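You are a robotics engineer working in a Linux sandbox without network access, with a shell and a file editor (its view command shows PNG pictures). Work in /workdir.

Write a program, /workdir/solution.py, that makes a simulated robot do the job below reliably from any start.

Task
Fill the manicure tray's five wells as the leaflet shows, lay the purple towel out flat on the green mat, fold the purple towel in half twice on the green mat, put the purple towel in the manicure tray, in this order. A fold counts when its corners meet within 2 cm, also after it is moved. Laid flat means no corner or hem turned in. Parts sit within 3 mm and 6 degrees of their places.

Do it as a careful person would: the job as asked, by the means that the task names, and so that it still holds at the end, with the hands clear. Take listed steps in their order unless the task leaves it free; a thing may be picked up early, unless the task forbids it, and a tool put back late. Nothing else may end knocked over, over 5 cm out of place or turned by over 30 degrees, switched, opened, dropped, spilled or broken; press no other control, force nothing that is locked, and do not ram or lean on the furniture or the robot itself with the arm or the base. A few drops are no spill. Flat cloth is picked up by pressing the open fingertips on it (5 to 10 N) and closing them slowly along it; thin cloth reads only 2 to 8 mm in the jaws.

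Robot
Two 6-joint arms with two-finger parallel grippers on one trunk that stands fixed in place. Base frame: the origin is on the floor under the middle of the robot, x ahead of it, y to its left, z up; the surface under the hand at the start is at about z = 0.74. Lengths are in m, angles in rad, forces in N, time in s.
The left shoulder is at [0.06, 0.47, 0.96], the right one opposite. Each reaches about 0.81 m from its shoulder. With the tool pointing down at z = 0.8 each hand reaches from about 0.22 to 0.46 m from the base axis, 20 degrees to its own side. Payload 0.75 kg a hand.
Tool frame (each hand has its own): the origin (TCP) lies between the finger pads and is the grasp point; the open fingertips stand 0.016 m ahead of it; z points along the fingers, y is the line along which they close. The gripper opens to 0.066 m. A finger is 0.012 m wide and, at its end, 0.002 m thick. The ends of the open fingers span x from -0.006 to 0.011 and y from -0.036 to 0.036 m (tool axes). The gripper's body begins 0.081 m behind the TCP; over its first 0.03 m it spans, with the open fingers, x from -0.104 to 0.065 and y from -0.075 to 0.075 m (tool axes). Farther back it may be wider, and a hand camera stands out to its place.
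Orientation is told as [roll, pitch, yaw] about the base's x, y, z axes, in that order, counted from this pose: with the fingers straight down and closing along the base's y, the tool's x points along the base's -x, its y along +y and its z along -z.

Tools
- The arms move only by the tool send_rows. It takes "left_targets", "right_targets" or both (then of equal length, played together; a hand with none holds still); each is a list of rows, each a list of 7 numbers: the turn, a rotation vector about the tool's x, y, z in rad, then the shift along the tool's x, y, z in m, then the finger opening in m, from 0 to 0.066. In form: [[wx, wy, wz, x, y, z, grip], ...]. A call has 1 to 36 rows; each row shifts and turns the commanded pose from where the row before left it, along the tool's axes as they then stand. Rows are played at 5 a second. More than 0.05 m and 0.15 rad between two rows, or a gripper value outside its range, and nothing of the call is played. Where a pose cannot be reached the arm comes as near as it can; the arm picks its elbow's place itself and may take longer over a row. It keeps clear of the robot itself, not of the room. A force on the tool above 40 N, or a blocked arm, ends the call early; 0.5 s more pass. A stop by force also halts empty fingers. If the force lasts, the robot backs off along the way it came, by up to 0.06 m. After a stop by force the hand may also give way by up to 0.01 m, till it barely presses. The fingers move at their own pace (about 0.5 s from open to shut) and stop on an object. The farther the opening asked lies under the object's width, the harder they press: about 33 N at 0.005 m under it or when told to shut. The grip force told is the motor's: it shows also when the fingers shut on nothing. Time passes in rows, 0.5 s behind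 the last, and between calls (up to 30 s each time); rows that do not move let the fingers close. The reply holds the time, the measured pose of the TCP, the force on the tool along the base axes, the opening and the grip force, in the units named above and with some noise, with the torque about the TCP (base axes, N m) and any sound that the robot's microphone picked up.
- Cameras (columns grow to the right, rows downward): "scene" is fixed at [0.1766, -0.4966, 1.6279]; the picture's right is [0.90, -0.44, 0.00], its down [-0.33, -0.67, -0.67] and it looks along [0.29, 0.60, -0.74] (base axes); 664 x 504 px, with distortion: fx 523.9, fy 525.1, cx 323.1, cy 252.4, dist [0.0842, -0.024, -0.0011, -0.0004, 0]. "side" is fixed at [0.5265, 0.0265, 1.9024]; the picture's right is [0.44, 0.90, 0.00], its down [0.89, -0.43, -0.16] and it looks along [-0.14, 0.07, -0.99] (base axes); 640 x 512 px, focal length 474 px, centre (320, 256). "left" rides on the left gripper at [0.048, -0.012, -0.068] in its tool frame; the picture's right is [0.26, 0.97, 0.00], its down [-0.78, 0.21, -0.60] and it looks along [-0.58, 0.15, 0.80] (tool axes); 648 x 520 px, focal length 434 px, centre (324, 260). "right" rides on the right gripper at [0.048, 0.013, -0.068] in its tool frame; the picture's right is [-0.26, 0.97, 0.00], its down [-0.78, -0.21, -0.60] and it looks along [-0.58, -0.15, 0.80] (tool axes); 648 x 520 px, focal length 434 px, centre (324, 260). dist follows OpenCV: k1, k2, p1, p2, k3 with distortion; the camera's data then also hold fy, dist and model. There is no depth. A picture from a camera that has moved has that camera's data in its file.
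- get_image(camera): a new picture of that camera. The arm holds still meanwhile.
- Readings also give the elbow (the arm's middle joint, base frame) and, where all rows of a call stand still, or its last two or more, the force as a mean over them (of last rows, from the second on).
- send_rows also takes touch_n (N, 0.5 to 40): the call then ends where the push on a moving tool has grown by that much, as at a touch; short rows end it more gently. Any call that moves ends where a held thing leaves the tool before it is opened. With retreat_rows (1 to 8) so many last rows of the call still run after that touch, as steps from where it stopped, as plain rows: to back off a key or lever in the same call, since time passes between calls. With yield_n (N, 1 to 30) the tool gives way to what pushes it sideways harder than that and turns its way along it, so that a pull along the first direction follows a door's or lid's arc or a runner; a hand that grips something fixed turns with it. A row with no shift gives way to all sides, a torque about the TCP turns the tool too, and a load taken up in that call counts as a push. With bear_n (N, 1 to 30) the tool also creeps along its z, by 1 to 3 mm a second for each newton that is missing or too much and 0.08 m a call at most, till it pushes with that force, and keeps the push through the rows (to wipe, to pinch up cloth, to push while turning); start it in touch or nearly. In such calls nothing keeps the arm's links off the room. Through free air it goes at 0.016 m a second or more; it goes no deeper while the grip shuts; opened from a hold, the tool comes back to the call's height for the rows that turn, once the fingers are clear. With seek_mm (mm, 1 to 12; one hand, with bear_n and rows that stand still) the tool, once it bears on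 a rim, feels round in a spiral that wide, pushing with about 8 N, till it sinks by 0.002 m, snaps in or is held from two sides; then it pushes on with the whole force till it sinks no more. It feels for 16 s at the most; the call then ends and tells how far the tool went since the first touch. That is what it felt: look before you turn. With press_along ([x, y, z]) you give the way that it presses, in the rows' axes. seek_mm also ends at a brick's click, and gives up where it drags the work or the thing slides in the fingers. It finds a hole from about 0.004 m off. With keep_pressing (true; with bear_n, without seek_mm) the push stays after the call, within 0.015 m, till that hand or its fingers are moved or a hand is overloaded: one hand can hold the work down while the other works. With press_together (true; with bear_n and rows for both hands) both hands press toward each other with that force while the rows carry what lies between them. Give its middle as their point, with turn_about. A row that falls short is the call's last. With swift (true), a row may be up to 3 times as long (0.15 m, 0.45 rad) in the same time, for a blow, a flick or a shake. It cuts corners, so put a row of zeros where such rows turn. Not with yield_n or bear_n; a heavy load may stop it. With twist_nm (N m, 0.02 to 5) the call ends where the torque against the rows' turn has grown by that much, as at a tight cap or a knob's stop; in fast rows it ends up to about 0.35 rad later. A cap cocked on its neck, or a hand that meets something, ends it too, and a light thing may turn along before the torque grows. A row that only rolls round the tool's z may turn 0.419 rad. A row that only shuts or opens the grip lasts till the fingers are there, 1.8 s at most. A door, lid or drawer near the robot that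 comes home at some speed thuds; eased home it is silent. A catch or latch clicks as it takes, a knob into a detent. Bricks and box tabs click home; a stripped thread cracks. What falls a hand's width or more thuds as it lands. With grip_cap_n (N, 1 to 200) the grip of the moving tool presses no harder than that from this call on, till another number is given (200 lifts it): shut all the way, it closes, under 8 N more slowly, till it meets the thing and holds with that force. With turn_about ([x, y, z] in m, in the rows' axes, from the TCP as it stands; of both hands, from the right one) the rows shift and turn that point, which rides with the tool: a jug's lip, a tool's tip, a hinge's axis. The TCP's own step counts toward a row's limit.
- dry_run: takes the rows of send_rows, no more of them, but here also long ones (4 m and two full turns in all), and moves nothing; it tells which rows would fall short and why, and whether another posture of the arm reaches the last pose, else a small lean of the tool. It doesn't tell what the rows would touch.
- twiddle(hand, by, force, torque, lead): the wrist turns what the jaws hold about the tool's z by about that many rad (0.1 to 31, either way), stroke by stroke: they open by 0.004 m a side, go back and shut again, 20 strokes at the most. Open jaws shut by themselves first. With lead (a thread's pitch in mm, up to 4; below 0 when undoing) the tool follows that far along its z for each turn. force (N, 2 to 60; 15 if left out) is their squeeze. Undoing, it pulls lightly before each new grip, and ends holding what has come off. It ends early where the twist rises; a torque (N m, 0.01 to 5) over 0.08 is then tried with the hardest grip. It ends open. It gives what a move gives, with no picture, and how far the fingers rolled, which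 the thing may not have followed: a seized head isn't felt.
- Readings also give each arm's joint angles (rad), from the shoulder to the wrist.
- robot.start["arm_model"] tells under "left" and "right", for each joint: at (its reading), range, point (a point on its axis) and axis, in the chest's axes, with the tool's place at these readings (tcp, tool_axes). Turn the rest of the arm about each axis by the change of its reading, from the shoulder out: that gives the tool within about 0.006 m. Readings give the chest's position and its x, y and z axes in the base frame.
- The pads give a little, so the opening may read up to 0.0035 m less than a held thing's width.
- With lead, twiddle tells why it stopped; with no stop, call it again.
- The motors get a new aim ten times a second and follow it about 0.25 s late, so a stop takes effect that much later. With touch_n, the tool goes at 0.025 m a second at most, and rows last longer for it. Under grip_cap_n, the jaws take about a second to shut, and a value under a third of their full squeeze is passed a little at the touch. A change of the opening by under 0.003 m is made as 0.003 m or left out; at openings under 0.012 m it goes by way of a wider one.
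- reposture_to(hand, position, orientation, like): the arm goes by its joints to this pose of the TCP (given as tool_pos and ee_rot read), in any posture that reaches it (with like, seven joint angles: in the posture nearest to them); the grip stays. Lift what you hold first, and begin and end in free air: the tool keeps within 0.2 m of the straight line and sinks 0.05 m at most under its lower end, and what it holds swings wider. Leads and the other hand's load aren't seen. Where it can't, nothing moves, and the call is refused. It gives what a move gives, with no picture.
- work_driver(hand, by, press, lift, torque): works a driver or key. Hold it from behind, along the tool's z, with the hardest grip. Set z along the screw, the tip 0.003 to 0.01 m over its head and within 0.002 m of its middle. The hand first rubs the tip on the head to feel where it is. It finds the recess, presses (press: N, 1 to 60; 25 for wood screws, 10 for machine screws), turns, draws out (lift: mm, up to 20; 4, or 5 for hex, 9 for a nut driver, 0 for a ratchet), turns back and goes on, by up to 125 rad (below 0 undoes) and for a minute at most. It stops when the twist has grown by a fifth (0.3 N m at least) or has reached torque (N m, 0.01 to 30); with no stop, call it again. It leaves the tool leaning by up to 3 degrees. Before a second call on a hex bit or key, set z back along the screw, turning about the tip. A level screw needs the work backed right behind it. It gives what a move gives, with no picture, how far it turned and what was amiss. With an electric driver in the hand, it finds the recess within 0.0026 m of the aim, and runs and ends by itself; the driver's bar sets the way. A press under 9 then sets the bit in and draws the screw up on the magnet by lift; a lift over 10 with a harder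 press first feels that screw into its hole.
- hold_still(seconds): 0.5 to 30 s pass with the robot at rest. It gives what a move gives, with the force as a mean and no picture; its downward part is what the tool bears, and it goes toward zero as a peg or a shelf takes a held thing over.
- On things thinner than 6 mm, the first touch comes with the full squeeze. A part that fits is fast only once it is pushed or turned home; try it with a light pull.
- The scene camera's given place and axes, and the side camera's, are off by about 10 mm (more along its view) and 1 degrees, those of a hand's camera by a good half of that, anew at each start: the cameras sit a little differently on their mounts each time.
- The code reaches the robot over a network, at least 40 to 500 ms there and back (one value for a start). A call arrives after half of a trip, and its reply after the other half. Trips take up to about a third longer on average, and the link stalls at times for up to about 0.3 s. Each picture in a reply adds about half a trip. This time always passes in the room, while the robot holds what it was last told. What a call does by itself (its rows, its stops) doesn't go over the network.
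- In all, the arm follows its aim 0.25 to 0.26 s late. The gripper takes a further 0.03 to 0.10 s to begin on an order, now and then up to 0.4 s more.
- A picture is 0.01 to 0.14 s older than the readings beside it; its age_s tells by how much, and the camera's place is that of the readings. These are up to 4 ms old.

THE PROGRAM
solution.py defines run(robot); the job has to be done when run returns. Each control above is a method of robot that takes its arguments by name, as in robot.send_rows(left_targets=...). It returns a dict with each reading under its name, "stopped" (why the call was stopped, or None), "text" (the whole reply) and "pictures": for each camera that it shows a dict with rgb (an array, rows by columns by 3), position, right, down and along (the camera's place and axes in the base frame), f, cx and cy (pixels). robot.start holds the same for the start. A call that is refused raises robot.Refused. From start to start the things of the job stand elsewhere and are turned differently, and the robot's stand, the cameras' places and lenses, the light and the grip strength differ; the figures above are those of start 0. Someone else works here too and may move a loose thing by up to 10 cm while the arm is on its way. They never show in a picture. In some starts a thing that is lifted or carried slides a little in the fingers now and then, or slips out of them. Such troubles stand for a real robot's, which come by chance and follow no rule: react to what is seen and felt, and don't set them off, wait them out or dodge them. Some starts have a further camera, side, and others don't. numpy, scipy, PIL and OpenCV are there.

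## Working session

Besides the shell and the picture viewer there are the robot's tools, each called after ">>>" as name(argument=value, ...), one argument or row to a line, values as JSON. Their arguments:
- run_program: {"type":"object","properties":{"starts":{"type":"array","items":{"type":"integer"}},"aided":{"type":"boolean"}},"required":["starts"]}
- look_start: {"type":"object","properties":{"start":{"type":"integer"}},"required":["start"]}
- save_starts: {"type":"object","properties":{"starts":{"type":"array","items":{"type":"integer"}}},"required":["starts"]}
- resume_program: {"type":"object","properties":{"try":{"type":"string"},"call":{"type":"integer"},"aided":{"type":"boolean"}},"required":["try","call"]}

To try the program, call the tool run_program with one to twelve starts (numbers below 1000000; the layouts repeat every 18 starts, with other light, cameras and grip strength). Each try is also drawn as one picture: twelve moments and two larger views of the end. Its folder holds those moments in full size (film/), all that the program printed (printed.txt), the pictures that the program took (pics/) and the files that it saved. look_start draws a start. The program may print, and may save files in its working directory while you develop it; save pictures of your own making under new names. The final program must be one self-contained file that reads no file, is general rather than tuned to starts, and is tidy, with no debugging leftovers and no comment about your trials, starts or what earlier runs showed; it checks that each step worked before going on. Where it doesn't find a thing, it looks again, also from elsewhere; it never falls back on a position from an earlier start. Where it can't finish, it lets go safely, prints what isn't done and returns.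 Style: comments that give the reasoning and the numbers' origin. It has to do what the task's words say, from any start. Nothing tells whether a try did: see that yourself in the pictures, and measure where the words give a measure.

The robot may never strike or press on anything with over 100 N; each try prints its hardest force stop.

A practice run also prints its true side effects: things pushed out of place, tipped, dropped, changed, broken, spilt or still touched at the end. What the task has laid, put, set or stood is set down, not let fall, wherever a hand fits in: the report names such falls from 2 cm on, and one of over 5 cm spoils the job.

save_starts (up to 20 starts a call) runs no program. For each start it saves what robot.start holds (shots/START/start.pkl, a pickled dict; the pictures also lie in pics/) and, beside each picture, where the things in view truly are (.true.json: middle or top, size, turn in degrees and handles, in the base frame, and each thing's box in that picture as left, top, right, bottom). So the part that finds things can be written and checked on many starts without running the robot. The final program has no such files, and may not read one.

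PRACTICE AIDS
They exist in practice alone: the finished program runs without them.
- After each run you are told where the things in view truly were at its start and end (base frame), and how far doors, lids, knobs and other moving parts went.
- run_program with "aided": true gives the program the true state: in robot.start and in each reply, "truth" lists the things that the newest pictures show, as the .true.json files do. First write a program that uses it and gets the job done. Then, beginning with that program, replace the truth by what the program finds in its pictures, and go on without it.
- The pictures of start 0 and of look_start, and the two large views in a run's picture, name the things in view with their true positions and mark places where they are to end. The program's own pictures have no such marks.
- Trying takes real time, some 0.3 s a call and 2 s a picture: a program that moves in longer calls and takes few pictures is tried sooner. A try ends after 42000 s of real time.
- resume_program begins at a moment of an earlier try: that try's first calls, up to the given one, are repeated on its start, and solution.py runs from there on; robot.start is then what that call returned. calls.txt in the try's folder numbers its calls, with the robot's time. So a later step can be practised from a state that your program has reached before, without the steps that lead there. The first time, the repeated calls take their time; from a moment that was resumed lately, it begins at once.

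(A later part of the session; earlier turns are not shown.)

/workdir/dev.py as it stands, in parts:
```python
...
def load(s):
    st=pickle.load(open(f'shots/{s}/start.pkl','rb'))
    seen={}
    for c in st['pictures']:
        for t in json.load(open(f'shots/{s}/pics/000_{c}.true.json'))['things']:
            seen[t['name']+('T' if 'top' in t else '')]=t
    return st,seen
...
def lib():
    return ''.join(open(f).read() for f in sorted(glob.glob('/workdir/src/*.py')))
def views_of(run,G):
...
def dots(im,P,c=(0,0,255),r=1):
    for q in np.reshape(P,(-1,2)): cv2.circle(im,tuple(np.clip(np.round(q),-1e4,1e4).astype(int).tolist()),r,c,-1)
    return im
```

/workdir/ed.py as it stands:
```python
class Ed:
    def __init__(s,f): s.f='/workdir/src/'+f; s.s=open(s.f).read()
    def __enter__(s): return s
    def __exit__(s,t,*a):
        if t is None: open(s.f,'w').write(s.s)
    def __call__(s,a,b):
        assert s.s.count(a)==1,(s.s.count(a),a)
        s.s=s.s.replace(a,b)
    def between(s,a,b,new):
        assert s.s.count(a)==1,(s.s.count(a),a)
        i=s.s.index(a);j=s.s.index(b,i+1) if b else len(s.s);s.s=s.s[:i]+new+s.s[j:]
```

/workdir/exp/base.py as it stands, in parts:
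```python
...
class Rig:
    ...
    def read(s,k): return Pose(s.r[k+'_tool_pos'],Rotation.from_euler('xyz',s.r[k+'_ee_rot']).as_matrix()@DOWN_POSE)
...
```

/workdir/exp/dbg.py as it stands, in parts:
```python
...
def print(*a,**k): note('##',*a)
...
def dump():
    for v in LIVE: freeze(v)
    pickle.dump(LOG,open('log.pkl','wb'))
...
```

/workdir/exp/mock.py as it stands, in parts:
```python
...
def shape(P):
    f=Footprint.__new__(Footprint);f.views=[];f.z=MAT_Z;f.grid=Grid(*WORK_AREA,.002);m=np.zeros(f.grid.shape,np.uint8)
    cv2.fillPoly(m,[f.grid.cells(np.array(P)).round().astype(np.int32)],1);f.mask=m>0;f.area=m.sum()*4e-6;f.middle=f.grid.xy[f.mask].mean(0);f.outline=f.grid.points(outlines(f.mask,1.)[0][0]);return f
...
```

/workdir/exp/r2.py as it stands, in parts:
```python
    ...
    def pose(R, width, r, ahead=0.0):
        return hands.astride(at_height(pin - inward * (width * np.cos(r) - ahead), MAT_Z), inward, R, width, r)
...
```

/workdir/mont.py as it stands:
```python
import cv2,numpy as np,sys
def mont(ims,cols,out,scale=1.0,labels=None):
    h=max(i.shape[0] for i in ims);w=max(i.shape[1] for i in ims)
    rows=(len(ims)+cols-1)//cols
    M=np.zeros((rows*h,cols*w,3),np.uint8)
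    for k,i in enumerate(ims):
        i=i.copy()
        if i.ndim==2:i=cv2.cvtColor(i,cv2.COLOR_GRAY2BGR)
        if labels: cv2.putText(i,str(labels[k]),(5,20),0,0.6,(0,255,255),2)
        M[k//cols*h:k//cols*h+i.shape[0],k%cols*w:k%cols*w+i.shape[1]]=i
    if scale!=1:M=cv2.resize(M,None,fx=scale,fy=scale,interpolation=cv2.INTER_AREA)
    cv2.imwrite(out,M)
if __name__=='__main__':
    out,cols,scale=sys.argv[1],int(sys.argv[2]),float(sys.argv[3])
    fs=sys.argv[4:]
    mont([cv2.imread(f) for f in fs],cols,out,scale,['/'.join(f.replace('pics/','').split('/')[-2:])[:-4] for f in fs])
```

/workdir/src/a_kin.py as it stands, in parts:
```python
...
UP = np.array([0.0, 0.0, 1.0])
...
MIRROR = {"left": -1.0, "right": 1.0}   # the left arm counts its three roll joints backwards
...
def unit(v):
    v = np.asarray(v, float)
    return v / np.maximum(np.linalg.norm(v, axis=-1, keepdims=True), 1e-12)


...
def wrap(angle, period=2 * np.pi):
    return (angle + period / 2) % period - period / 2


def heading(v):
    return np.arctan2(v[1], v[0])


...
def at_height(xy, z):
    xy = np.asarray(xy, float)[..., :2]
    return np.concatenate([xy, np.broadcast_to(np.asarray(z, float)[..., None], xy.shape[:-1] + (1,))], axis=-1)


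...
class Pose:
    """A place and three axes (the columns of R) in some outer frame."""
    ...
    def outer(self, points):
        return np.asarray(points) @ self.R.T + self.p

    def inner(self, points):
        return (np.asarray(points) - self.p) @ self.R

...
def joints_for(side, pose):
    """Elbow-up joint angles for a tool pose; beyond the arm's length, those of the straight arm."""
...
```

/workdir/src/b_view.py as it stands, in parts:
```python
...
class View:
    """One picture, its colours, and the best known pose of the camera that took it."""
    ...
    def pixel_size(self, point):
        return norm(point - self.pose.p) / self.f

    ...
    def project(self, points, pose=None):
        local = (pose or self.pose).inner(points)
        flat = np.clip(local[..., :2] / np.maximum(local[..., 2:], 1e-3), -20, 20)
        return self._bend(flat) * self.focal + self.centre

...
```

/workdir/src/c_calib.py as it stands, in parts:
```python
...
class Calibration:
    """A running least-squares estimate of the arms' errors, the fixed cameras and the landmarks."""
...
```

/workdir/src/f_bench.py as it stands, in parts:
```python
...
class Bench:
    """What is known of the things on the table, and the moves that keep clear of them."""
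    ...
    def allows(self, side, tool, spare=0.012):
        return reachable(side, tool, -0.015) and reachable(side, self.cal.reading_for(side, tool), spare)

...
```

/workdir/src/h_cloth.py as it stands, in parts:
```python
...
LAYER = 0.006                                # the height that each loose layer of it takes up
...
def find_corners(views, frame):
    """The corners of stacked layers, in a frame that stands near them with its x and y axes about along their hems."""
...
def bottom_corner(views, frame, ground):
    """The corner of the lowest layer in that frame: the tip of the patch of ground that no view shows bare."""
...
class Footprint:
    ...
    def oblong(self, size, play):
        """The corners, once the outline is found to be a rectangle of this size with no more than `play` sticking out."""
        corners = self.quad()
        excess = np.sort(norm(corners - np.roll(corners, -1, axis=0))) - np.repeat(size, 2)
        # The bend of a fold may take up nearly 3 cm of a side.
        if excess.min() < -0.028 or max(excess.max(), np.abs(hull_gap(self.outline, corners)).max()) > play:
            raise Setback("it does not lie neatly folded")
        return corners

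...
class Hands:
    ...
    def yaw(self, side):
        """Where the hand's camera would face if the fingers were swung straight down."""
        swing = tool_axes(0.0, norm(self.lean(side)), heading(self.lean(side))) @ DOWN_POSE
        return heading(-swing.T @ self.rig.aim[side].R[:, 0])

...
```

```bash
cd /workdir && sed -n 1,197p src/f_bench.py; sed -n 243,280p src/f_bench.py
```

```text
# ======================================================================================
# The workplace: what stands where, and how a hand gets about in it
# ======================================================================================

TRAVEL_Z = TABLE_Z + 0.22   # a carried bottle clears a standing one at this height of the TCP

# The bench's fixed surroundings in the mat's frame, measured in the scene camera's pictures.
WALL_Y = 0.575              # the wall on the left
TABLE_FRONT = -0.225        # the table's front edge
BOARDS = ((0.19, -0.26, 0.26), (0.135, -1.1, -0.48))   # leaflet stands: front foot x, y from, y to
BOARD_SLOPE, BOARD_HEIGHT = 0.6, 0.27                  # they lean back by 0.6 rad
OTHER_KIT = ((-0.15, -1.1, 0.0), (0.15, -0.565, 0.05))  # someone else's work, to the right
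PLINTH = ((-0.3, -0.7, 0.0), (0.18, 0.7, 0.845))       # the robot's own, in the base frame


class Bench:
    """What is known of the things on the table, and the moves that keep clear of them."""

    def __init__(self, rig):
        self.rig, self.cal = rig, rig.cal
        self.places = {}     # part -> pose of its foot, for the parts that stand or lie about
        self.loads = {}      # side -> (part, its pose in the tool's frame)
        self.heap = None     # search tree of points in the towel, as long as that is only in the way

    @property
    def mat(self):
        return self.cal.frame("mat")

    @property
    def tray(self):
        return self.cal.frame("tray")

    def ground(self, xy):
        """The points of the table, the mat or the tray that lie at these places."""
        points = at_height(xy, TABLE_Z)
        for landmark, size in LANDMARKS.items():
            local = self.cal.frame(landmark).inner(points)[..., :2]
            points[..., 2] = np.where(np.all(np.abs(local) < size[:2] / 2, axis=-1), TABLE_Z + size[2], points[..., 2])
        sunken = box_distance(self.tray.inner(points)[..., :2], *COMPARTMENT) < 0
        points[..., 2] = np.where(sunken, TABLE_Z + TRAY_FLOOR, points[..., 2])
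        return points

    # ---- clearance ----

    def gap(self, points, ignore=(), ground=True):
        """The least distance from these points to anything known."""
        local = self.mat.inner(points)
        gaps = [WALL_Y - local[:, 1], box_distance(local, *OTHER_KIT), box_distance(points, *PLINTH)]
        for foot, y_from, y_to in BOARDS:
            front = (foot - local[:, 0]) * np.cos(BOARD_SLOPE) + local[:, 2] * np.sin(BOARD_SLOPE)
            gaps.append(np.max([front, y_from - local[:, 1], local[:, 1] - y_to, local[:, 2] - BOARD_HEIGHT], axis=0))
        if ground:
            gaps.append(points[:, 2] - MAT_Z)
        if "tray" not in ignore:
            size = LANDMARKS["tray"]
            gaps.append(box_distance(self.tray.inner(points), size * [-0.5, -0.5, 0], size * [0.5, 0.5, 1]))
        gaps += [part.distance(pose.inner(points)) for part, pose in self.places.items() if part not in ignore]
        if self.heap is not None:   # soft, and known only by a hull that is too large
            gaps.append(0.004 + self.heap.query(points, distance_upper_bound=0.04)[0])
        return float(np.min(gaps))

    def room(self, side, tool, width=OPEN, ignore=(), touching=False):
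        """The gap round the arm at a pose; with `touching`, the fingertips may be on the ground."""
        body, jaws = arm_points(side, tool), jaw_points(width)
        if side in self.loads and self.loads[side][0] not in ignore:
            part, held = self.loads[side]
            jaws = np.vstack([jaw_points(part.grip_width), held.outer(part.skin)])
        return min(self.gap(body, ignore), self.gap(tool.outer(jaws), ignore, ground=not touching))

    def apart(self, side, tool, other=None):
        """The gap between this arm at a pose and the other one, where it is or at `other`."""
        other = other or self.rig.aim[OTHER[side]]
        clouds = [np.vstack([arm_points(arm, pose), pose.outer(jaw_points(OPEN))])[::2]
                  for arm, pose in ((side, tool), (OTHER[side], other))]
        return float(cdist(*clouds).min())

    def allows(self, side, tool, spare=0.012):
        return reachable(side, tool, -0.015) and reachable(side, self.cal.reading_for(side, tool), spare)

    # ---- travel ----

    def hub(self, side, yaw=None):
        """A pose in free air in front of the shoulder, where the hand can turn any way."""
        place = SHOULDER[side] + [0.27, MIRROR[side] * 0.10, 0.05]
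        return Pose(place, tool_axes(heading(outward(side, place)) if yaw is None else yaw))

    def _swing(self, side, start, end):
        """Poses from start to end with the joints moving evenly, so that none runs into its stop."""
        first, last = joints_for(side, start), joints_for(side, end)
        path = []
        for share in np.linspace(0, 1, 3 + int(np.abs(last - first).max() / 0.2))[1:-1]:
            pose = joint_frames(side, first + share * (last - first))[2]
            path.append(pose.shifted(UP * max(0.0, min(start.p[2], end.p[2]) - pose.p[2])))
        return path + [end]

    def route(self, side, goal, height=TRAVEL_Z):
        """Up to the travel height, across, and down; by way of the hub where that gives more room."""
        start = self.rig.aim[side]
        up, over = (drawn_in(side, pose.shifted(UP * max(0.0, height - pose.p[2])), 0.012) for pose in (start, goal))
        best = None
        for pull in (0.0, 0.3, 0.6, 1.0):
            stops = [up]
            for end in (up, over) if pull else ():
                q, home = joints_for(side, end), joints_for(side, self.hub(side))
                stops.append(joint_frames(side, q + pull * (home - q) * [1, 1, 1, 1, 1, 0])[2])
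            path = [pose for a, b in zip(stops, stops[1:] + [over]) for pose in self._swing(side, a, b)]
            room = min(self.room(side, pose) for pose in path[:-1])
            if best is None or room > best[0] + 0.003:
                best = (room, path)
            if room > min(0.03, self.room(side, up), self.room(side, over)) - 0.002:
                break
        return [up] + best[1] + [goal]

    def low_height(self, side, goal):
        """The lowest travel height at which hand and load keep 2 cm from everything, or nearest to that."""
        def room(height):
            route = self.route(side, goal, height)[1:-1]
            between = [a.blend(b, share) for a, b in zip(route, route[1:]) for share in (0.25, 0.5, 0.75)]
            return min(0.02, *(self.room(side, pose) for pose in route + between))

        best = (-np.inf, None)
        for height in max(self.rig.aim[side].p[2], goal.p[2]) + np.array([0.0, 0.025, 0.05, 0.08, 0.12]):
            best = max(best, (round(room(height), 3), -height))
            if best[0] >= 0.02:
                break
        return -best[1]

    def travel(self, goals, height=TRAVEL_Z, step=0.035, **options):
        routes = {}
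        for side, goal in goals.items():
            if side in self.rig.adrift:
                self.rig.move(side, self.route(side, goal, height)[0])
                self.rig.refresh_command(side)
            self.rig.trim[side][:] = 0
            routes[side] = self.route(side, goal, height)
        count = max(len(route) for route in routes.values())
        routes = {side: route + route[-1:] * (count - len(route)) for side, route in routes.items()}
        if len(routes) == 2 and min(self.apart("left", *pair) for pair in zip(routes["left"], routes["right"])) < 0.05:
            first = max(SHOULDER, key=lambda side: MIRROR[side] * self.rig.aim[side].p[1])   # it is in the other's way
            self.rig.follow({first: routes.pop(first)}, step, **options)
        self.rig.follow(routes, step, **options)

    # ---- looking ----

    def viewpoint(self, side, target, yaw, distance, lean=0.0, other=None):
        """A tool pose that has the target in the gap between the open fingers, or None.

        The hand leans outward by as much more than `lean` as it takes to get there. It keeps
        away from the other hand, if that one's pose is given as `other`.
        """
        window = unit([-0.4, -0.1 * MIRROR[side], 0.9])
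        bearing = heading(outward(side, target))
        for extra in np.arange(0, 1.0, 0.07):
            for twist in (0.0, 0.3, -0.3):
                R = tool_axes(yaw + twist, lean + extra, bearing)
                tool = Pose(target - R @ (window * distance + self.cal.told_mount[side].p), R)
                if (tool.p[0] > 0.2 and self.allows(side, tool, 0.02) and self.room(side, tool) > 0.035
                        and (other is None or self.apart(side, tool, other) > 0.07)):
                    return tool
        return None

    def fixed_views(self, pictures=None):
        """Pictures of the fixed cameras, leaving out one that is dazzled."""
        views = [self.rig.look(camera, pictures and pictures[camera]) for camera in self.rig.fixed_cameras]
        return [view for view in views if np.median(view.value) < 0.93 and view.paint("green").any()]

    def clutter(self, view):
        """Where the parts are in a view, with a margin."""
        poses = {**self.places, **{part: self.rig.tool(side) @ held for side, (part, held) in self.loads.items()}}
        mask = np.zeros(view.shape, bool)
        for part, pose in poses.items():
            points = pose.outer(part.skin + 0.005 * unit((part.skin - UP * part.height / 2) / [1, 1, 3]))
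            if view.pose.inner(points)[:, 2].min() > 0.01:
                mask |= hull_mask(view.shape, view.project(points))
        return grown(mask, 5)

    def mark(self, view, slack=0.02, landmarks=tuple(LANDMARKS)):
        clutter = self.clutter(view)
        for landmark in landmarks:
            mark_landmark(view, landmark, self.cal.frame(landmark), slack, clutter)

    def find_landmarks_roughly(self):
        pictures = self.rig.robot.start["pictures"]
        views = [self.rig.look(side, pictures[side]) for side in SHOULDER] + self.fixed_views(pictures)
        for yaw in (0.0, 0.8, -0.8, None):
            found = {landmark: search_landmark(views, landmark) for landmark in LANDMARKS}
            if all(place is not None for place in found.values()):
                for landmark, place in found.items():
                    self.cal.put(landmark, place)
                return
            if yaw is not None:
                self.rig.follow({side: [self.hub(side, yaw * MIRROR[side])] for side in SHOULDER}, rest=1)
                views += [self.rig.look(side) for side in SHOULDER] + self.fixed_views()
        raise Setback("the mat or the tray is nowhere to be seen")


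    def register(self, views):
        """Refine the poses of fresh views by the landmarks' edges. Tells whether the tray is where it was."""
        in_place = self.tray_in_place(views)
        for view in views:
            self.mark(view, landmarks=LANDMARKS if in_place else ["mat"])
        self.cal.loosen("tray", [0.001, 0.001, 0.004])   # it is light, and a part going in may nudge it
        self.cal.adjust(views, [12, 6, 3, 2, 1.5])
        return in_place

    def sweep(self):
        """Registered pictures of the whole workplace from several sides; follows the tray if it has moved."""
        views = []
        for spot_left, spot_right, yaw in (((0.1, 0.42), (-0.05, -0.05), 0.5), ((-0.12, 0.45), (-0.1, -0.35), -0.4),
                                           ((-0.08, 0.15), (0.0, -0.35), 1.2), ((0.05, 0.42), (-0.1, -0.3), 0.1)):
            self.travel({side: self.viewpoint(side, self.mat.outer([*spot, 0]), yaw * MIRROR[side], 0.4) or self.hub(side)
                         for side, spot in (("left", spot_left), ("right", spot_right)) if side not in self.loads}, rest=1)
            views += [self.rig.look(side) for side in SHOULDER if side not in self.loads]
        views += self.fixed_views()
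        if not self.register(views):
            self.find_tray(views)
            for view in views:
                self.mark(view, 0.05)
                view.tray = self.tray
            self.cal.adjust(views, [40, 25, 15, 8, 5, 3, 2, 1.5])
        return views

    def find_heap(self, views):
        """Note where the towel is: in the places that look purple from all sides."""
        spots = Grid(*WORK_AREA, 0.01).xy.reshape(-1, 2)
        masks = [ndimage.binary_fill_holes(view.paint("purple")) for view in views]
        inside = []
        for z in TABLE_Z + np.arange(0.005, 0.1, 0.01):
            spots = spots[painted_share(views, masks, at_height(spots, z), 3) > 0.85]
            inside += list(at_height(spots, z))
        self.heap = cKDTree(inside) if inside else None
```

```bash
cd /workdir && grep -l 'out of reach, app' runs/*/notes.txt | tr '\n' ' '; echo; for r in runs/100_*; do echo "== $r"; grep -h 'RESULT\|##\|oblong' $r/notes.txt | grep -v 'hand [+-]\|jar\|not in the f' | sed 's/|.*//; s/\[[0-9]* [0-9]*s \(v[0-9]*\)\] RESULT fold1/\1 fold1/; s/\[[0-9]* [0-9]*s v[0-9]*\]//; s/RESULT//; s/it does not lie neatly folded/UNNEAT/; s/\.[0-9]*\([] ]\)/\1/g;s/measured/m/' | grep -v '^ oblong' | tr -s ' ' | tr '\n' ';' | sed 's/ F [^;]*;/\n /g' | cut -c1-330; echo; done
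```

```text
runs/008_start12/notes.txt runs/012_start5/notes.txt runs/013_start5/notes.txt runs/015_start29/notes.txt runs/030_start5/notes.txt runs/043_start18/notes.txt runs/043_start19/notes.txt runs/043_start20/notes.txt runs/043_start24/notes.txt runs/054_start31/notes.txt runs/066_start40/notes.txt runs/075_start37/notes.txt runs/075_start44/notes.txt runs/075_start48/notes.txt runs/080_start38/notes.txt runs/091_start50/notes.txt runs/091_start55/notes.txt runs/091_start56/notes.txt runs/091_start58/notes.txt runs/091_start59/notes.txt runs/091_start67/notes.txt runs/100_start70/notes.txt 
== runs/100_start68
 ## pink polish: the move was stopped: stopped in row 1 (right hand): the held thing left the tool; the commanded pose is now the m one;
 v154 fold1 A -4,6 B 7,5 ; fold2 A -3,6 B -6,15 B-A 12,-3 SPREAD 21 ; ## UNNEAT;
 v197 fold1 A 1,-11 B -26,-11 ; ## UNNEAT;
 v236 fold1 A -25,5 B -13,7 ; ## UNNEAT;
 v275 fold1 A -26,4 B -18,5 ; ## UNNEAT;
 v314 fold1 A -27,2 B -21,7 ; fold2 A -27,4 B -17,13 B-A -4,-1 SPREAD 27 ; ## UNNEAT;

== runs/100_start69

 v149 fold1 A -9,4 B -10,8 ; fold2 A -8,5 B -9,14 B-A -1,-7 SPREAD 19 ; slid A -8,6 B -10,15 B-A -1,-6 SPREAD 19 ; m 18.4; P 0 0.015; stow A -9,4 B -14,13 B-A 1,-6 SPREAD 19 ; brim [-16 -7 1 -17]; ## its corners cannot be made out;
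 v215 fold1 A -13,5 B -15,7 ; fold2 A -12,6 B -12,15 B-A 0,-20 SPREAD 32 ; ## UNNEAT;
 v274 fold1 A -6,5 B -7,11 ; fold2 A -6,6 B -8,12 B-A -6,-1 SPREAD 15 ; slid A -5,6 B -8,13 B-A -6,0 SPREAD 16 ; m 15.3; P 0 0.015; stow A 0,13 B -9,14 B-A -13,-2 SPREAD 21 ; brim [-19 -12 -0 -22]; m 16.7;
 v336 fold1 A 8,4 B 7,8 ; ## UNNEAT;

== runs/100_start70
 ## the move was stopped: stopped in row 6 (right hand): the held thing left the tool; the com; ## the move was stopped: stopped in row 9 (right hand): the force on the tool passed its limi; ## the move was stopped: stopped in row 9 (right hand): the force on the tool passed its limi; ## the move was stopped: stopped in row 9 (r

== runs/100_start71

== runs/100_start72

 v136 fold1 A 2,9 B 29,8 ; fold2 A 2,9 B 24,22 B-A 5,0 SPREAD 33 ; slid A 3,8 B 24,22 B-A 5,-1 SPREAD 33 ; m 32.8;
 v175 fold1 A 2,6 B 6,6 ; fold2 A 3,6 B 5,16 B-A -2,-1 SPREAD 16 ; ## UNNEAT;
 v208 fold1 A -7,0 B -9,-6 ; fold2 A -7,-2 B -3,17 B-A 3,1 SPREAD 17 ; slid A -6,-2 B -4,18 B-A 3,2 SPREAD 18 ; m 18.4; P 0 0.0; stow A -4,5 B -13,16 B-A -4,-1 SPREAD 21 ; brim [-18 -12 10 -32]; m 19.2;
 v265 fold1 A 27,22 B 29,10 ; fold2 A 27,20 B 24,7 B-A -4,-12 SPREAD 39 ; ## UNNEAT;
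 v298 fold1 A 0,6 B -3,8 ; fold2 A 1,6 B -4,13 B-A 4,-2 SPREAD 14 ; slid A 1,6 B -4,15 B-A 4,-2 SPREAD 16 ; m 17.1; P 0 0.015; stow A -3,8 B -11,11 B-A -2,-6 SPREAD 16 ; brim [-19 -23 -5 -13]; m 17.5;

== runs/100_start73
 ## pink polish: the move was stopped: stopped in row 9 (right hand): the held thing left the tool; the commanded pose is now the m one;
 v158 fold1 A -26,3 B -18,1 ; ## UNNEAT;
 v195 fold1 A -24,5 B -13,8 ; fold2 A -25,8 B -13,15 B-A -6,-2 SPREAD 26 ; slid A -24,8 B -13,15 B-A -6,-1 SPREAD 27 ; m 19.1;
 v256 fold1 A -1,-1 B 2,1 ; ## UNNEAT;

== runs/100_start74

 v133 fold1 A -15,8 B 6,9 ; fold2 A -15,10 B 5,10 B-A 7,-3 SPREAD 18 ; slid A -14,9 B 4,10 B-A 7,-3 SPREAD 17 ; m 19.4; P 0 0.0; stow A -17,15 B -1,9 B-A 7,-10 SPREAD 26 ; brim [-17 -11 -4 -40]; m 25.7;
 v212 fold1 A 8,5 B 1,7 ; fold2 A 7,5 B -1,36 B-A 6,-5 SPREAD 36 ; ## UNNEAT;
 v253 fold1 A -15,-6 B -22,-1 ; fold2 A -15,-4 B -15,23 B-A 14,-14 SPREAD 37 ; ## UNNEAT;
 v294 fold1 A 7,5 B 4,6 ; fold2 A 9,4 B 3,17 B-A -7,-17 SPREAD 30 ; ## UNNEAT;

== runs/100_start76

 v142 fold1 A -10,14 B 4,16 ; fold2 A -8,16 B 2,5 B-A 1,-8 SPREAD 19 ; slid A -8,15 B 1,7 B-A 1,-7 SPREAD 19 ; m 9.7; P 0 0.0; stow A -8,19 B 2,2 B-A -4,-11 SPREAD 21 ; brim [-23 -24 -2 -14]; ## its corners cannot be made out;
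 v194 fold1 A 11,3 B 0,6 ; fold2 A 11,3 B 1,18 B-A -8,4 SPREAD 18 ; ## UNNEAT;
 v233 fold1 A 8,2 B 5,4 ; ## UNNEAT;
 v292 fold1 A -23,-2 B -22,1 ; fold2 A -23,-3 B -23,16 B-A -5,-2 SPREAD 28 ; ## UNNEAT;

== runs/100_start78

 v157 fold1 A 12,7 B 9,7 ; fold2 A 12,7 B 7,16 B-A -9,2 SPREAD 21 ; slid A 12,7 B 7,16 B-A -10,2 SPREAD 21 ; m 18.4; P 0 0.015; ## its bottom layer was left behind;
 v199 fold1 A 7,3 B 9,2 ; fold2 A 7,3 B 6,17 B-A -4,1 SPREAD 18 ; slid A 7,3 B 6,18 B-A -4,2 SPREAD 19 ; m 18.8; P 0 0.0; even A 1,11 B 1,15 B-A -1,-7 SPREAD 20 ; m 15.3; P 0 0.0; even A 1,12 B -3,12 B-A 3,-7 SPREAD 19 ; m 12.4; P 0 0.015; ## UNNEAT;
 v270 fold1 A 0,3 B 11,6 ; fold2 A 0,4 B 4,13 B-A 1,-4 SPREAD 14 ; slid A 0,4 B 5,12 B-A 1,-3 SPREAD 13 ; m 16.6; P 0 0.0; stow A -2,5 B -2,13 B-A 3,-9 SPREAD 18 ; brim [-22 -23 -0 -36]; m 17.7;
 v320 fold1 A 6,0 B 2,4 ; fold2 A 6,0 B 3,16 B-A -9,5 SPREAD 17 ; slid A 6,0 B 3,18 B-A -9,6 SPREAD 19 ; m 19.7; P 0 0.0; stow A 4,5 B -3,16 B-A -13,5 SPREAD 20 ; brim [-19 -14 4 -10]; m 16.5;

== runs/100_start79

 v157 fold1 A -1,3 B 8,3 ; fold2 A -1,4 B 3,12 B-A 9,-5 SPREAD 15 ; slid A 0,3 B 3,12 B-A 8,-5 SPREAD 14 ; m 14.7; P 0 0.015; even A 1,1 B -2,13 B-A 12,0 SPREAD 15 ; m 14.4; P 0 0.0; even A -2,4 B -4,16 B-A 11,10 SPREAD 21 ; m 21.0; P 0 0.0; ## UNNEAT; ## the move was stopped: stopped in row 16 (left hand): the held thing left t
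 v232 fold1 A -6,8 B -2,12 ; fold2 A -4,8 B -3,8 B-A 3,-6 SPREAD 16 ; slid A -4,9 B -3,8 B-A 4,-7 SPREAD 17 ; m 16.4; P 0 0.0; even A -3,23 B -4,6 B-A 5,-8 SPREAD 24 ; ## its corners cannot be made out; ## that part of the towel is out of reach;
 v303 fold1 A -25,4 B -9,4 ; ## UNNEAT;

== runs/100_start81

 v131 fold1 A 4,2 B 6,4 ; fold2 A 4,2 B 3,17 B-A -1,1 SPREAD 17 ; slid A 4,2 B 2,18 B-A 0,1 SPREAD 18 ; m 17.1; P 0 0.0; stow A 2,3 B -5,14 B-A -3,3 SPREAD 15 ; brim [ 2 -16 -25 -27]; ## its corners cannot be made out;
 v189 fold1 A 6,0 B 1,4 ; fold2 A 6,0 B -1,15 B-A -5,3 SPREAD 15 ; slid A 6,0 B -2,17 B-A -5,4 SPREAD 17 ; m 19.1; P 0 0.015; even A 4,9 B -7,18 B-A -3,-2 SPREAD 19 ; m 17.5; P 0 0.0; even A 5,1 B -9,17 B-A -2,3 SPREAD 19 ; m 13.5; P 0 0.0; stow A 13,5 B -10,15 B-A -7,4 SPREAD 21 ; brim [ -8 -19 -20 -32]; m 15.8;
 v284 fold1 A -12,1 B -24,3 ; fold2 A -12,1 B -22,18 B-A 3,6 SPREAD 29 ; slid A -12,1 B -23,19 B-A 3,7 SPREAD 30 ; m 29.8;

== runs/100_start85

 v145 fold1 A -14,8 B 8,4 ; fold2 A -14,10 B 4,10 B-A -2,-2 SPREAD 17 ; slid A -14,10 B 5,11 B-A -2,-2 SPREAD 17 ; m 12.6; P 0 0.015; even A -18,14 B 1,11 B-A -1,-4 SPREAD 22 ; m 18.4; P 0 0.015; even A -15,14 B -5,14 B-A -4,4 SPREAD 23 ; m 24.4; P 0 0.015; stow A -14,14 B -9,14 B-A -7,6 SPREAD 28 ; brim [ -7 -1 -12 -27]; m 28.3
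 v251 fold1 A 8,0 B 2,1 ; ## UNNEAT;
 v294 fold1 A 1,9 B 13,10 ; fold2 A 3,9 B 13,6 B-A 4,-8 SPREAD 16 ; slid A 3,9 B 12,7 B-A 4,-8 SPREAD 16 ; m 16.1; P 0 0.0; even A 0,16 B 9,4 B-A 12,-18 SPREAD 29 ; m 19.7;
```

```bash
cd /workdir && cat > exp/ta.py <<'E'
import re,glob,numpy as np
MX=dict(zip(range(18),'nmffmmnnmmmfmnfnmn'))
R=[]
for f in sorted(glob.glob('runs/100_*/notes.txt')):
    s=int(re.search(r'start(\d+)',f)[1]);P=None;ob=None;W=[]
    for l in open(f):
        if 'RESULT F' in l: P=l.split('RESULT F')[1].split();W=[]
        if 'oblong' in l: ob=re.sub(r'\.\d*','',l.split('oblong')[1].strip())
        if P and re.search(r'\]\s+(up|hung) l',l): W+=re.findall(r'w([\d.]+)',l)
        m=re.search(r'(v\d+)\] RESULT fold1 A (\S+) B (\S+)',l)
        if m: R.append((P,MX[s%18],s,m[1],m[2],m[3],ob,' '.join(W)));P=None
for r in sorted(R): print(*r[0],*r[1:])
E
python3 - < exp/ta.py
```

```text
-0.008 0.014 0.0 n 72 v175 2,6 6,6 [143 391 142 396] gap [-11  16] 3.6 5.8
-0.008 0.014 0.0 n 85 v145 -14,8 8,4 [142 386  144 400] gap [-7  9] 3.9 4.3
-0.008 0.014 0.012 f 68 v197 1,-11 -26,-11 [137 387 146 390] gap [-12   19] 3.3 2.6
-0.008 0.014 0.012 f 68 v236 -25,5 -13,7 [157  391  143 390] gap [-11  11] 4.1 5.6
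-0.008 0.014 0.012 f 74 v253 -15,-6 -22,-1 [146 390 145 397] gap [-10   8] 2.3 2.3
-0.008 0.014 0.012 m 73 v158 -26,3 -18,1 [157 392 144  394 ] gap [-10  10] 3.4 3.7
-0.008 0.014 0.012 n 69 v149 -9,4 -10,8 [142 388  145 398] gap [-14  13] 3.7 3.7
-0.008 0.014 0.012 n 69 v215 -13,5 -15,7 [144 388 143 390] gap [-15  14 ] 4.1 3.7
-0.008 0.014 0.012 n 69 v274 -6,5 -7,11 [141 388 141 399] gap [-9 10] 4.1 3.7
-0.008 0.022 0.0 f 68 v275 -26,4 -18,5 [156 392 143 392] gap [-8 10 ] 3.0 3.7
-0.008 0.022 0.0 m 76 v142 -10,14 4,16 [141 384 137 401] gap [-14  17] 3.2 3.8
-0.008 0.022 0.0 m 81 v284 -12,1 -24,3 [144 394 147 393] gap [-8 10] 2.4 3.7
-0.008 0.022 0.0 n 72 v298 0,6 -3,8 [145  394 139 401] gap [-10  15] 3.6 4.0
-0.008 0.022 0.012 f 68 v314 -27,2 -21,7 [157 388 146 384] gap [-11   11] 4.8 4.1
-0.008 0.022 0.012 m 73 v195 -24,5 -13,8 [156 389 145 394 ] gap [-13  12] 3.7 4.1
-0.008 0.022 0.012 m 76 v292 -23,-2 -22,1 [150 391 147 393] gap [-5  9] 2.8 3.5
-0.008 0.022 0.012 n 72 v208 -7,0 -9,-6 [146 393 142 395] gap [-10   8] 3.6 3.6
-0.008 0.022 0.012 n 79 v232 -6,8 -2,12 [142 391 145 399] gap [-13  11] 3.9 4.2
-0.008 0.022 0.012 n 79 v303 -25,4 -9,4 [150 389  143 393] gap [-9  7] 3.9 3.5
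0.0 0.014 0.0 m 76 v194 11,3 0,6 [148 388 146  397] gap [-14  12 ] 3.8 4.2
0.0 0.014 0.0 m 76 v233 8,2 5,4 [148  391 148 395] gap [-10  12] 3.8 4.2
0.0 0.014 0.0 m 81 v131 4,2 6,4 [145 390 147 396] gap [-11  12] 3.7 3.7
0.0 0.014 0.0 m 81 v189 6,0 1,4 [147 386 144 396] gap [-11  13] 5.8 5.4
0.0 0.014 0.0 n 79 v157 -1,3 8,3 [141 387 145 395] gap [-14  14] 3.9 2.6
0.0 0.014 0.0 n 85 v294 1,9 13,10 [146 383  138 402] gap [-14  19] 3.9 4.3
0.0 0.014 0.012 f 74 v133 -15,8 6,9 [146 377 146 397 ] gap [-18  13] 4.0 3.6
0.0 0.014 0.012 f 74 v294 7,5 4,6 [145 373 143 396] gap [-18  19] 4.2 6.0
0.0 0.014 0.012 m 73 v256 -1,-1 2,1 [144 390 145 399] gap [-18  14] 4.8 3.1
0.0 0.014 0.012 n 69 v336 8,4 7,8 [146 386 144 401] gap [-9 11] 3.7 4.1
0.0 0.014 0.012 n 78 v270 0,3 11,6 [142 380 143 396] gap [-14  17] 3.2 2.9
0.0 0.014 0.012 n 78 v320 6,0 2,4 [147  379 142 393] gap [-14   17] 4.0 4.0
0.0 0.022 0.0 f 68 v154 -4,6 7,5 [141 388 147 397] gap [-17  13] 4.1 3.3
0.0 0.022 0.0 f 74 v212 8,5 1,7 [147 382 145 396] gap [-14  11] 3.6 4.4
0.0 0.022 0.0 n 72 v265 27,22 29,10 [147 392 147 395] gap [-7 13] 4.0 4.0
0.0 0.022 0.0 n 78 v199 7,3 9,2 [143 389  143  394] gap [-13  18 ] 3.6 2.9
0.0 0.022 0.0 n 85 v251 8,0 2,1 [146  386 145 396] gap [-12  12] 3.9 4.3
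0.0 0.022 0.012 n 72 v136 2,9 29,8 [145 392 148 396] gap [-11  15] 4.0 5.4
0.0 0.022 0.012 n 78 v157 12,7 9,7 [146 384  145 398] gap [-11  11] 4.0 4.0
```

```bash
cd /workdir && python3 - <<'E'
from ed import Ed
with Ed('h_cloth.py') as r:
    r("""                if self.bench.allows(side, tool, 0.01):
                    # A lean that is merely wished for must not straighten the wrist or come near anything.
                    q = joints_for(side, tool)
""","""                q = joints_for(side, tool)
                # The last joint turns against the yaw. If it seems to turn with it, it would have to pass its stop.
                if abs(MIRROR[side] * q[5] + wrap(yaw - heading(way))) < np.pi and self.bench.allows(side, tool, 0.01):
                    # A lean that is merely wished for must not straighten the wrist or come near anything.
""")
E
cat > exp/in1.py <<'E'
from dev import *
exec(lib())
np.set_printoptions(precision=0,suppress=True,linewidth=200)
S=[]
for f in sorted(glob.glob('runs/*/insp.pkl')):
    name=f.split('/')[1];V=views_of(name,globals())
    for d in pickle.load(open(f,'rb')):
        d['run']=name;d['E']=[V.log[i] for i in d['v']];S.append(d)
pickle.dump(S,open('insp_all.pkl','wb'));print(len(S))
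E
python3 - < exp/in1.py
cat > exp/inlib.py <<'E'
from dev import *
exec(lib())
np.set_printoptions(precision=0,suppress=True,linewidth=200)
S=pickle.load(open('insp_all.pkl','rb'))
def mkview(e):
    p=dict(e['pic']);p['rgb']=cv2.imdecode(p['rgb'],1)
    v=View(e['cam'],p,e['gains']);v.pose=Pose(*e['pose']);v.hidden=np.unpackbits(e['hidden'])[:v.shape[0]*v.shape[1]].reshape(v.shape)>0;v.bgr=p['rgb'][:,:,::-1].copy();return v
def case(i):
    d=S[i];b=Bench.__new__(Bench);b.cal=Calibration.__new__(Calibration);b.cal.x=d['x'];b.cal.slot=d['slot']
    return [mkview(e) for e in d['E']],Pose(*d['frame']),b.ground,d['T']
f3=lambda P:' '.join(','.join('%d'%round(x*1000) for x in p) for p in np.atleast_2d(P))
E
cat > exp/in2.py <<'E'
exec(open('exp/inlib.py').read())
for i in range(len(S)):
    vs,fr,g,T=case(i);F=find_corners(vs[:3],fr)
    try: b=bottom_corner(vs,fr,g)
    except Setback: b=np.zeros(2)*np.nan
    U=F[F[:,2]>-2*LAYER];L=np.vstack([U[:,:2],b])
    print(i,S[i]['run'][9:],'T' if fr.p[1]>.3 else 'm',len(vs),'%.0f/%.0f'%(pdist(T[:,:2]).max()*1000,pdist(L).max()*1000 if len(L)>1 else 0),'|',f3(T),'| b',f3(b-T[0,:2]),'| err',*['%.0f'%(x*1000) for x in (cdist(T[1:],U).min(1) if len(U) else [])],'|',f3(F))
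E
python3 - < exp/in2.py
```

```text
41
0 38 m 6 16/17 | 3,8,-14 -1,5,-5 4,0,9 5,16,9 | b 0,-1 | err 2 2 2 | -1,5,-7 6,16,3 4,16,11 2,-1,8
1 69 m 5 19/18 | -1,17,-14 7,11,-6 6,0,0 -3,15,10 | b 0,0 | err 10 3 2 | 7,1,-3 -1,17,-15 -4,14,8
2 69 T 5 19/19 | 0,15,-15 10,12,-7 13,1,-1 -1,14,3 | b 0,0 | err 11 3 20 | 12,1,-4 1,15,-16
3 69 m 5 16/15 | 6,10,-13 10,4,-7 6,0,-2 -2,14,6 | b -1,0 | err 6 2 3 | 6,1,-4 -2,14,3 6,11,-16
4 69 T 5 21/17 | 15,15,-15 14,2,-10 7,0,-6 -3,14,4 | b -4,-11 | err 8 1 2 | 7,0,-7 -2,14,3
5 72 m 5 33/33 | 6,16,-14 3,8,-9 -2,1,1 21,23,8 | b -1,-1 | err 12 2 2 | -2,1,-1 21,23,9 24,21,2
6 72 m 5 18/18 | -1,6,-14 5,8,-8 6,0,2 3,18,5 | b 0,0 | err 8 9 3 | -2,5,-12 2,17,8 9,0,-7
7 72 T 6 21/20 | 3,12,-15 7,7,-11 7,1,-6 -5,17,3 | b 0,0 | err 8 1 1 | 7,1,-5 -6,16,4 3,13,-14
8 72 m 5 16/16 | 1,15,-14 0,9,-9 7,2,-4 3,18,11 | b 0,-2 | err 1 1 2 | 0,8,-9 7,2,-4 3,18,12
9 72 T 6 16/17 | 5,16,-15 7,8,-12 10,0,-7 -1,12,8 | b 0,0 | err 2 2 3 | 10,-1,-7 0,11,6 8,7,-11
10 73 m 6 27/19 | -1,14,-14 23,6,-9 11,2,5 -2,16,11 | b 1,0 | err 16 3 3 | -1,14,-13 12,1,2 -1,15,8
11 74 m 6 17/18 | -4,13,-14 10,4,-8 8,1,4 12,11,5 | b 0,0 | err 3 2 12 | -4,13,-13 8,0,2 8,4,-6
12 74 T 6 26/26 | -6,22,-15 10,8,-13 9,1,-1 8,10,3 | b 1,0 | err 12 3 1 | 9,1,-4 -6,22,-14 8,9,4 11,10,-14
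13 76 m 6 19/9 | -3,19,-14 5,3,-13 1,1,-4 2,8,10 | b 11,-11 | err 9 2 3 | 1,2,-6 2,6,8 -2,20,-15
14 76 T 6 21/9 | -1,23,-15 7,4,-15 -2,2,-9 0,4,6 | b 8,-19 | err 12 1 3 | -2,1,-8 -1,4,9
15 78 m 5 21/19 | 18,12,-14 6,6,-9 -2,3,0 5,19,12 | b -8,1 | err 9 4 1 | -1,3,-4 8,20,-1 5,20,12
16 78 m 5 19/18 | 10,10,-14 3,7,-10 0,1,-5 6,19,10 | b 0,-2 | err 6 2 2 | 1,2,-7 5,18,8 8,19,-1
17 78 m 5 20/14 | 1,22,-14 1,10,-13 0,1,-8 1,16,8 | b 1,-8 | err 11 1 3 | 0,1,-7 1,15,11 2,15,3
18 78 m 5 19/12 | -1,20,-14 -2,8,-12 3,1,-10 0,13,7 | b 1,-11 | err 10 2 3 | 3,0,-9 -1,8,-13 0,12,9 2,12,0
19 78 m 5 13/17 | 3,14,-14 3,10,-9 2,3,3 7,15,9 | b 1,-2 | err 11 2 3 | 1,1,2 6,15,6 9,16,-3
20 78 T 6 18/18 | -4,16,-15 -2,11,-10 0,-2,-1 -1,11,4 | b 1,0 | err 2 3 3 | 1,-1,-4 -1,12,-11 -4,16,-11 -1,10,7
21 78 m 5 19/20 | 14,6,-14 8,6,-10 0,3,0 3,21,11 | b 0,-1 | err 12 3 3 | 0,3,-3 1,20,11
22 78 T 6 20/17 | 14,6,-15 10,1,-11 1,1,1 -3,16,9 | b -2,1 | err 13 3 2 | 0,0,-2 -3,16,7
23 79 m 5 14/15 | -2,7,-14 -2,4,-9 5,-5,0 8,7,4 | b 0,0 | err 15 2 3 | -2,8,-15 7,7,6 6,-5,-1
24 79 m 5 15/14 | 1,4,-14 0,3,-8 14,-3,-3 12,9,6 | b 0,0 | err 1 1 2 | 1,2,-7 13,-4,-3 13,10,6 1,4,-16
25 79 m 4 21/21 | 0,4,-14 1,0,-9 14,4,-1 10,20,6 | b 2,-1 | err 1 0 2 | 1,0,-9 14,4,-1 10,19,8 0,5,-12
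26 79 m 5 17/17 | -4,17,-14 1,7,-8 3,1,-1 1,9,10 | b 1,-1 | err 4 5 4 | 5,1,-6 -3,17,-15 3,8,-12 1,10,6
27 79 m 5 24/7 | -3,23,-13 0,0,-14 6,1,-2 1,6,6 | b 4,-22 | err 16 3 1 | 0,0,-13 -3,24,-15 5,0,0 1,6,5
28 81 m 6 18/17 | 2,10,-14 -2,8,-9 -2,1,-1 0,19,10 | b -1,1 | err 9 3 4 | -2,1,-4 0,18,6 -1,10,-13
29 81 T 5 15/12 | 4,12,-31 2,9,-27 2,6,-21 -3,21,-7 | b 0,0 | err 22 20 2 | 2,6,-19 -3,21,-9
30 81 m 6 17/18 | 8,7,-14 2,8,-8 1,3,5 -2,20,9 | b -1,1 | err 10 5 6 | 1,2,0 -2,20,3
31 81 m 6 19/17 | 5,15,-14 1,6,-11 3,0,1 -4,18,7 | b 1,-5 | err 9 5 2 | 2,7,-15 -4,16,6 3,0,-4
32 81 m 6 19/14 | 6,6,-14 1,5,-9 6,0,3 -4,17,7 | b -1,0 | err 1 14 2 | 0,5,-9 -4,16,5
33 81 T 5 21/16 | 16,7,-15 3,3,-12 7,2,1 -3,17,6 | b -11,0 | err 2 2 2 | 3,13,-5 3,4,-11 -2,17,4 7,4,3 6,13,-13
34 81 m 6 30/30 | -1,1,-14 11,0,-8 20,-2,2 -4,17,9 | b 0,0 | err 1 3 3 | 0,0,-15 11,-1,-7 -3,16,6 19,-4,0 1,19,-12
35 85 m 5 17/14 | -5,11,-13 9,2,-8 -2,-1,3 3,10,5 | b 1,0 | err 13 3 3 | -1,-1,0 3,10,8 -5,12,-12 4,10,0
36 85 m 5 22/18 | -1,15,-9 16,1,-14 6,-2,1 7,9,5 | b 5,1 | err 15 4 3 | 7,-1,-3 -2,15,-12 7,10,8 9,10,0
37 85 m 5 23/24 | -4,13,-13 10,-1,-14 1,4,5 -3,17,6 | b 9,-8 | err 3 3 2 | -4,14,-13 11,-3,-12 2,3,2 -3,17,8
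38 85 T 4 28/30 | 10,12,-14 23,-2,-15 13,4,4 5,18,5 | b 11,-13 | err 6 2 2 | 4,20,6 13,3,3 24,-2,-10
39 85 m 5 16/14 | 4,17,-14 1,8,-10 1,1,0 12,8,8 | b 0,-2 | err 3 3 3 | 1,1,-3 12,8,11 0,8,-7
40 85 m 5 29/20 | -4,26,-14 -4,10,-14 3,-2,0 12,2,6 | b 1,-15 | err 3 1 4 | -4,9,-12 3,-3,-1 12,1,9 14,1,0
```

```bash
cd /workdir && cat > exp/in3.py <<'E'
exec(open('exp/inlib.py').read())
ims=[];lab=[];H=float(os.environ.get('H',.04));N=int(os.environ.get('N',320))
for i in map(int,os.environ['I'].split()):
    vs,fr,g,T=case(i);W=fr.outer(T)
    for j in map(int,os.environ.get('J','0 1 2 3 4 5').split()):
        if j>=len(vs): ims.append(np.zeros((N,N,3),np.uint8));lab.append('');continue
        v=vs[j];c=v.project(W.mean(0));s=N/2/(H/v.pixel_size(W.mean(0)));M=np.array([[s,0,N/2-s*c[0]],[0,s,N/2-s*c[1]]])
        up=v.project(W.mean(0)+UP*.01)-c;M=np.vstack([cv2.getRotationMatrix2D((N/2,N/2),np.degrees(np.arctan2(up[1],up[0]))+90,1)])@np.vstack([M,[0,0,1]])
        im=cv2.warpAffine(v.bgr,M,(N,N),flags=cv2.INTER_CUBIC);im=(255*(im/255.)**.7).astype(np.uint8)
        for k,q in enumerate(at_height(v.project(W),1)@M.T): dots(im,q,[(0,0,255),(0,255,255),(0,255,0),(255,255,0)][k],2)
        e=fr.inner(v.pose.p);ims.append(im);lab.append('%d %d/%d'%(i,np.degrees(heading(-e)),np.degrees(np.arcsin(unit(e+[0,0,.018])[2]))))
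mont(ims,int(os.environ.get('C',6)),'v/m.png',1,lab)
E
I="4 14 33 22 9 20" N=300 python3 - < exp/in3.py
```

```text
(no output)
```

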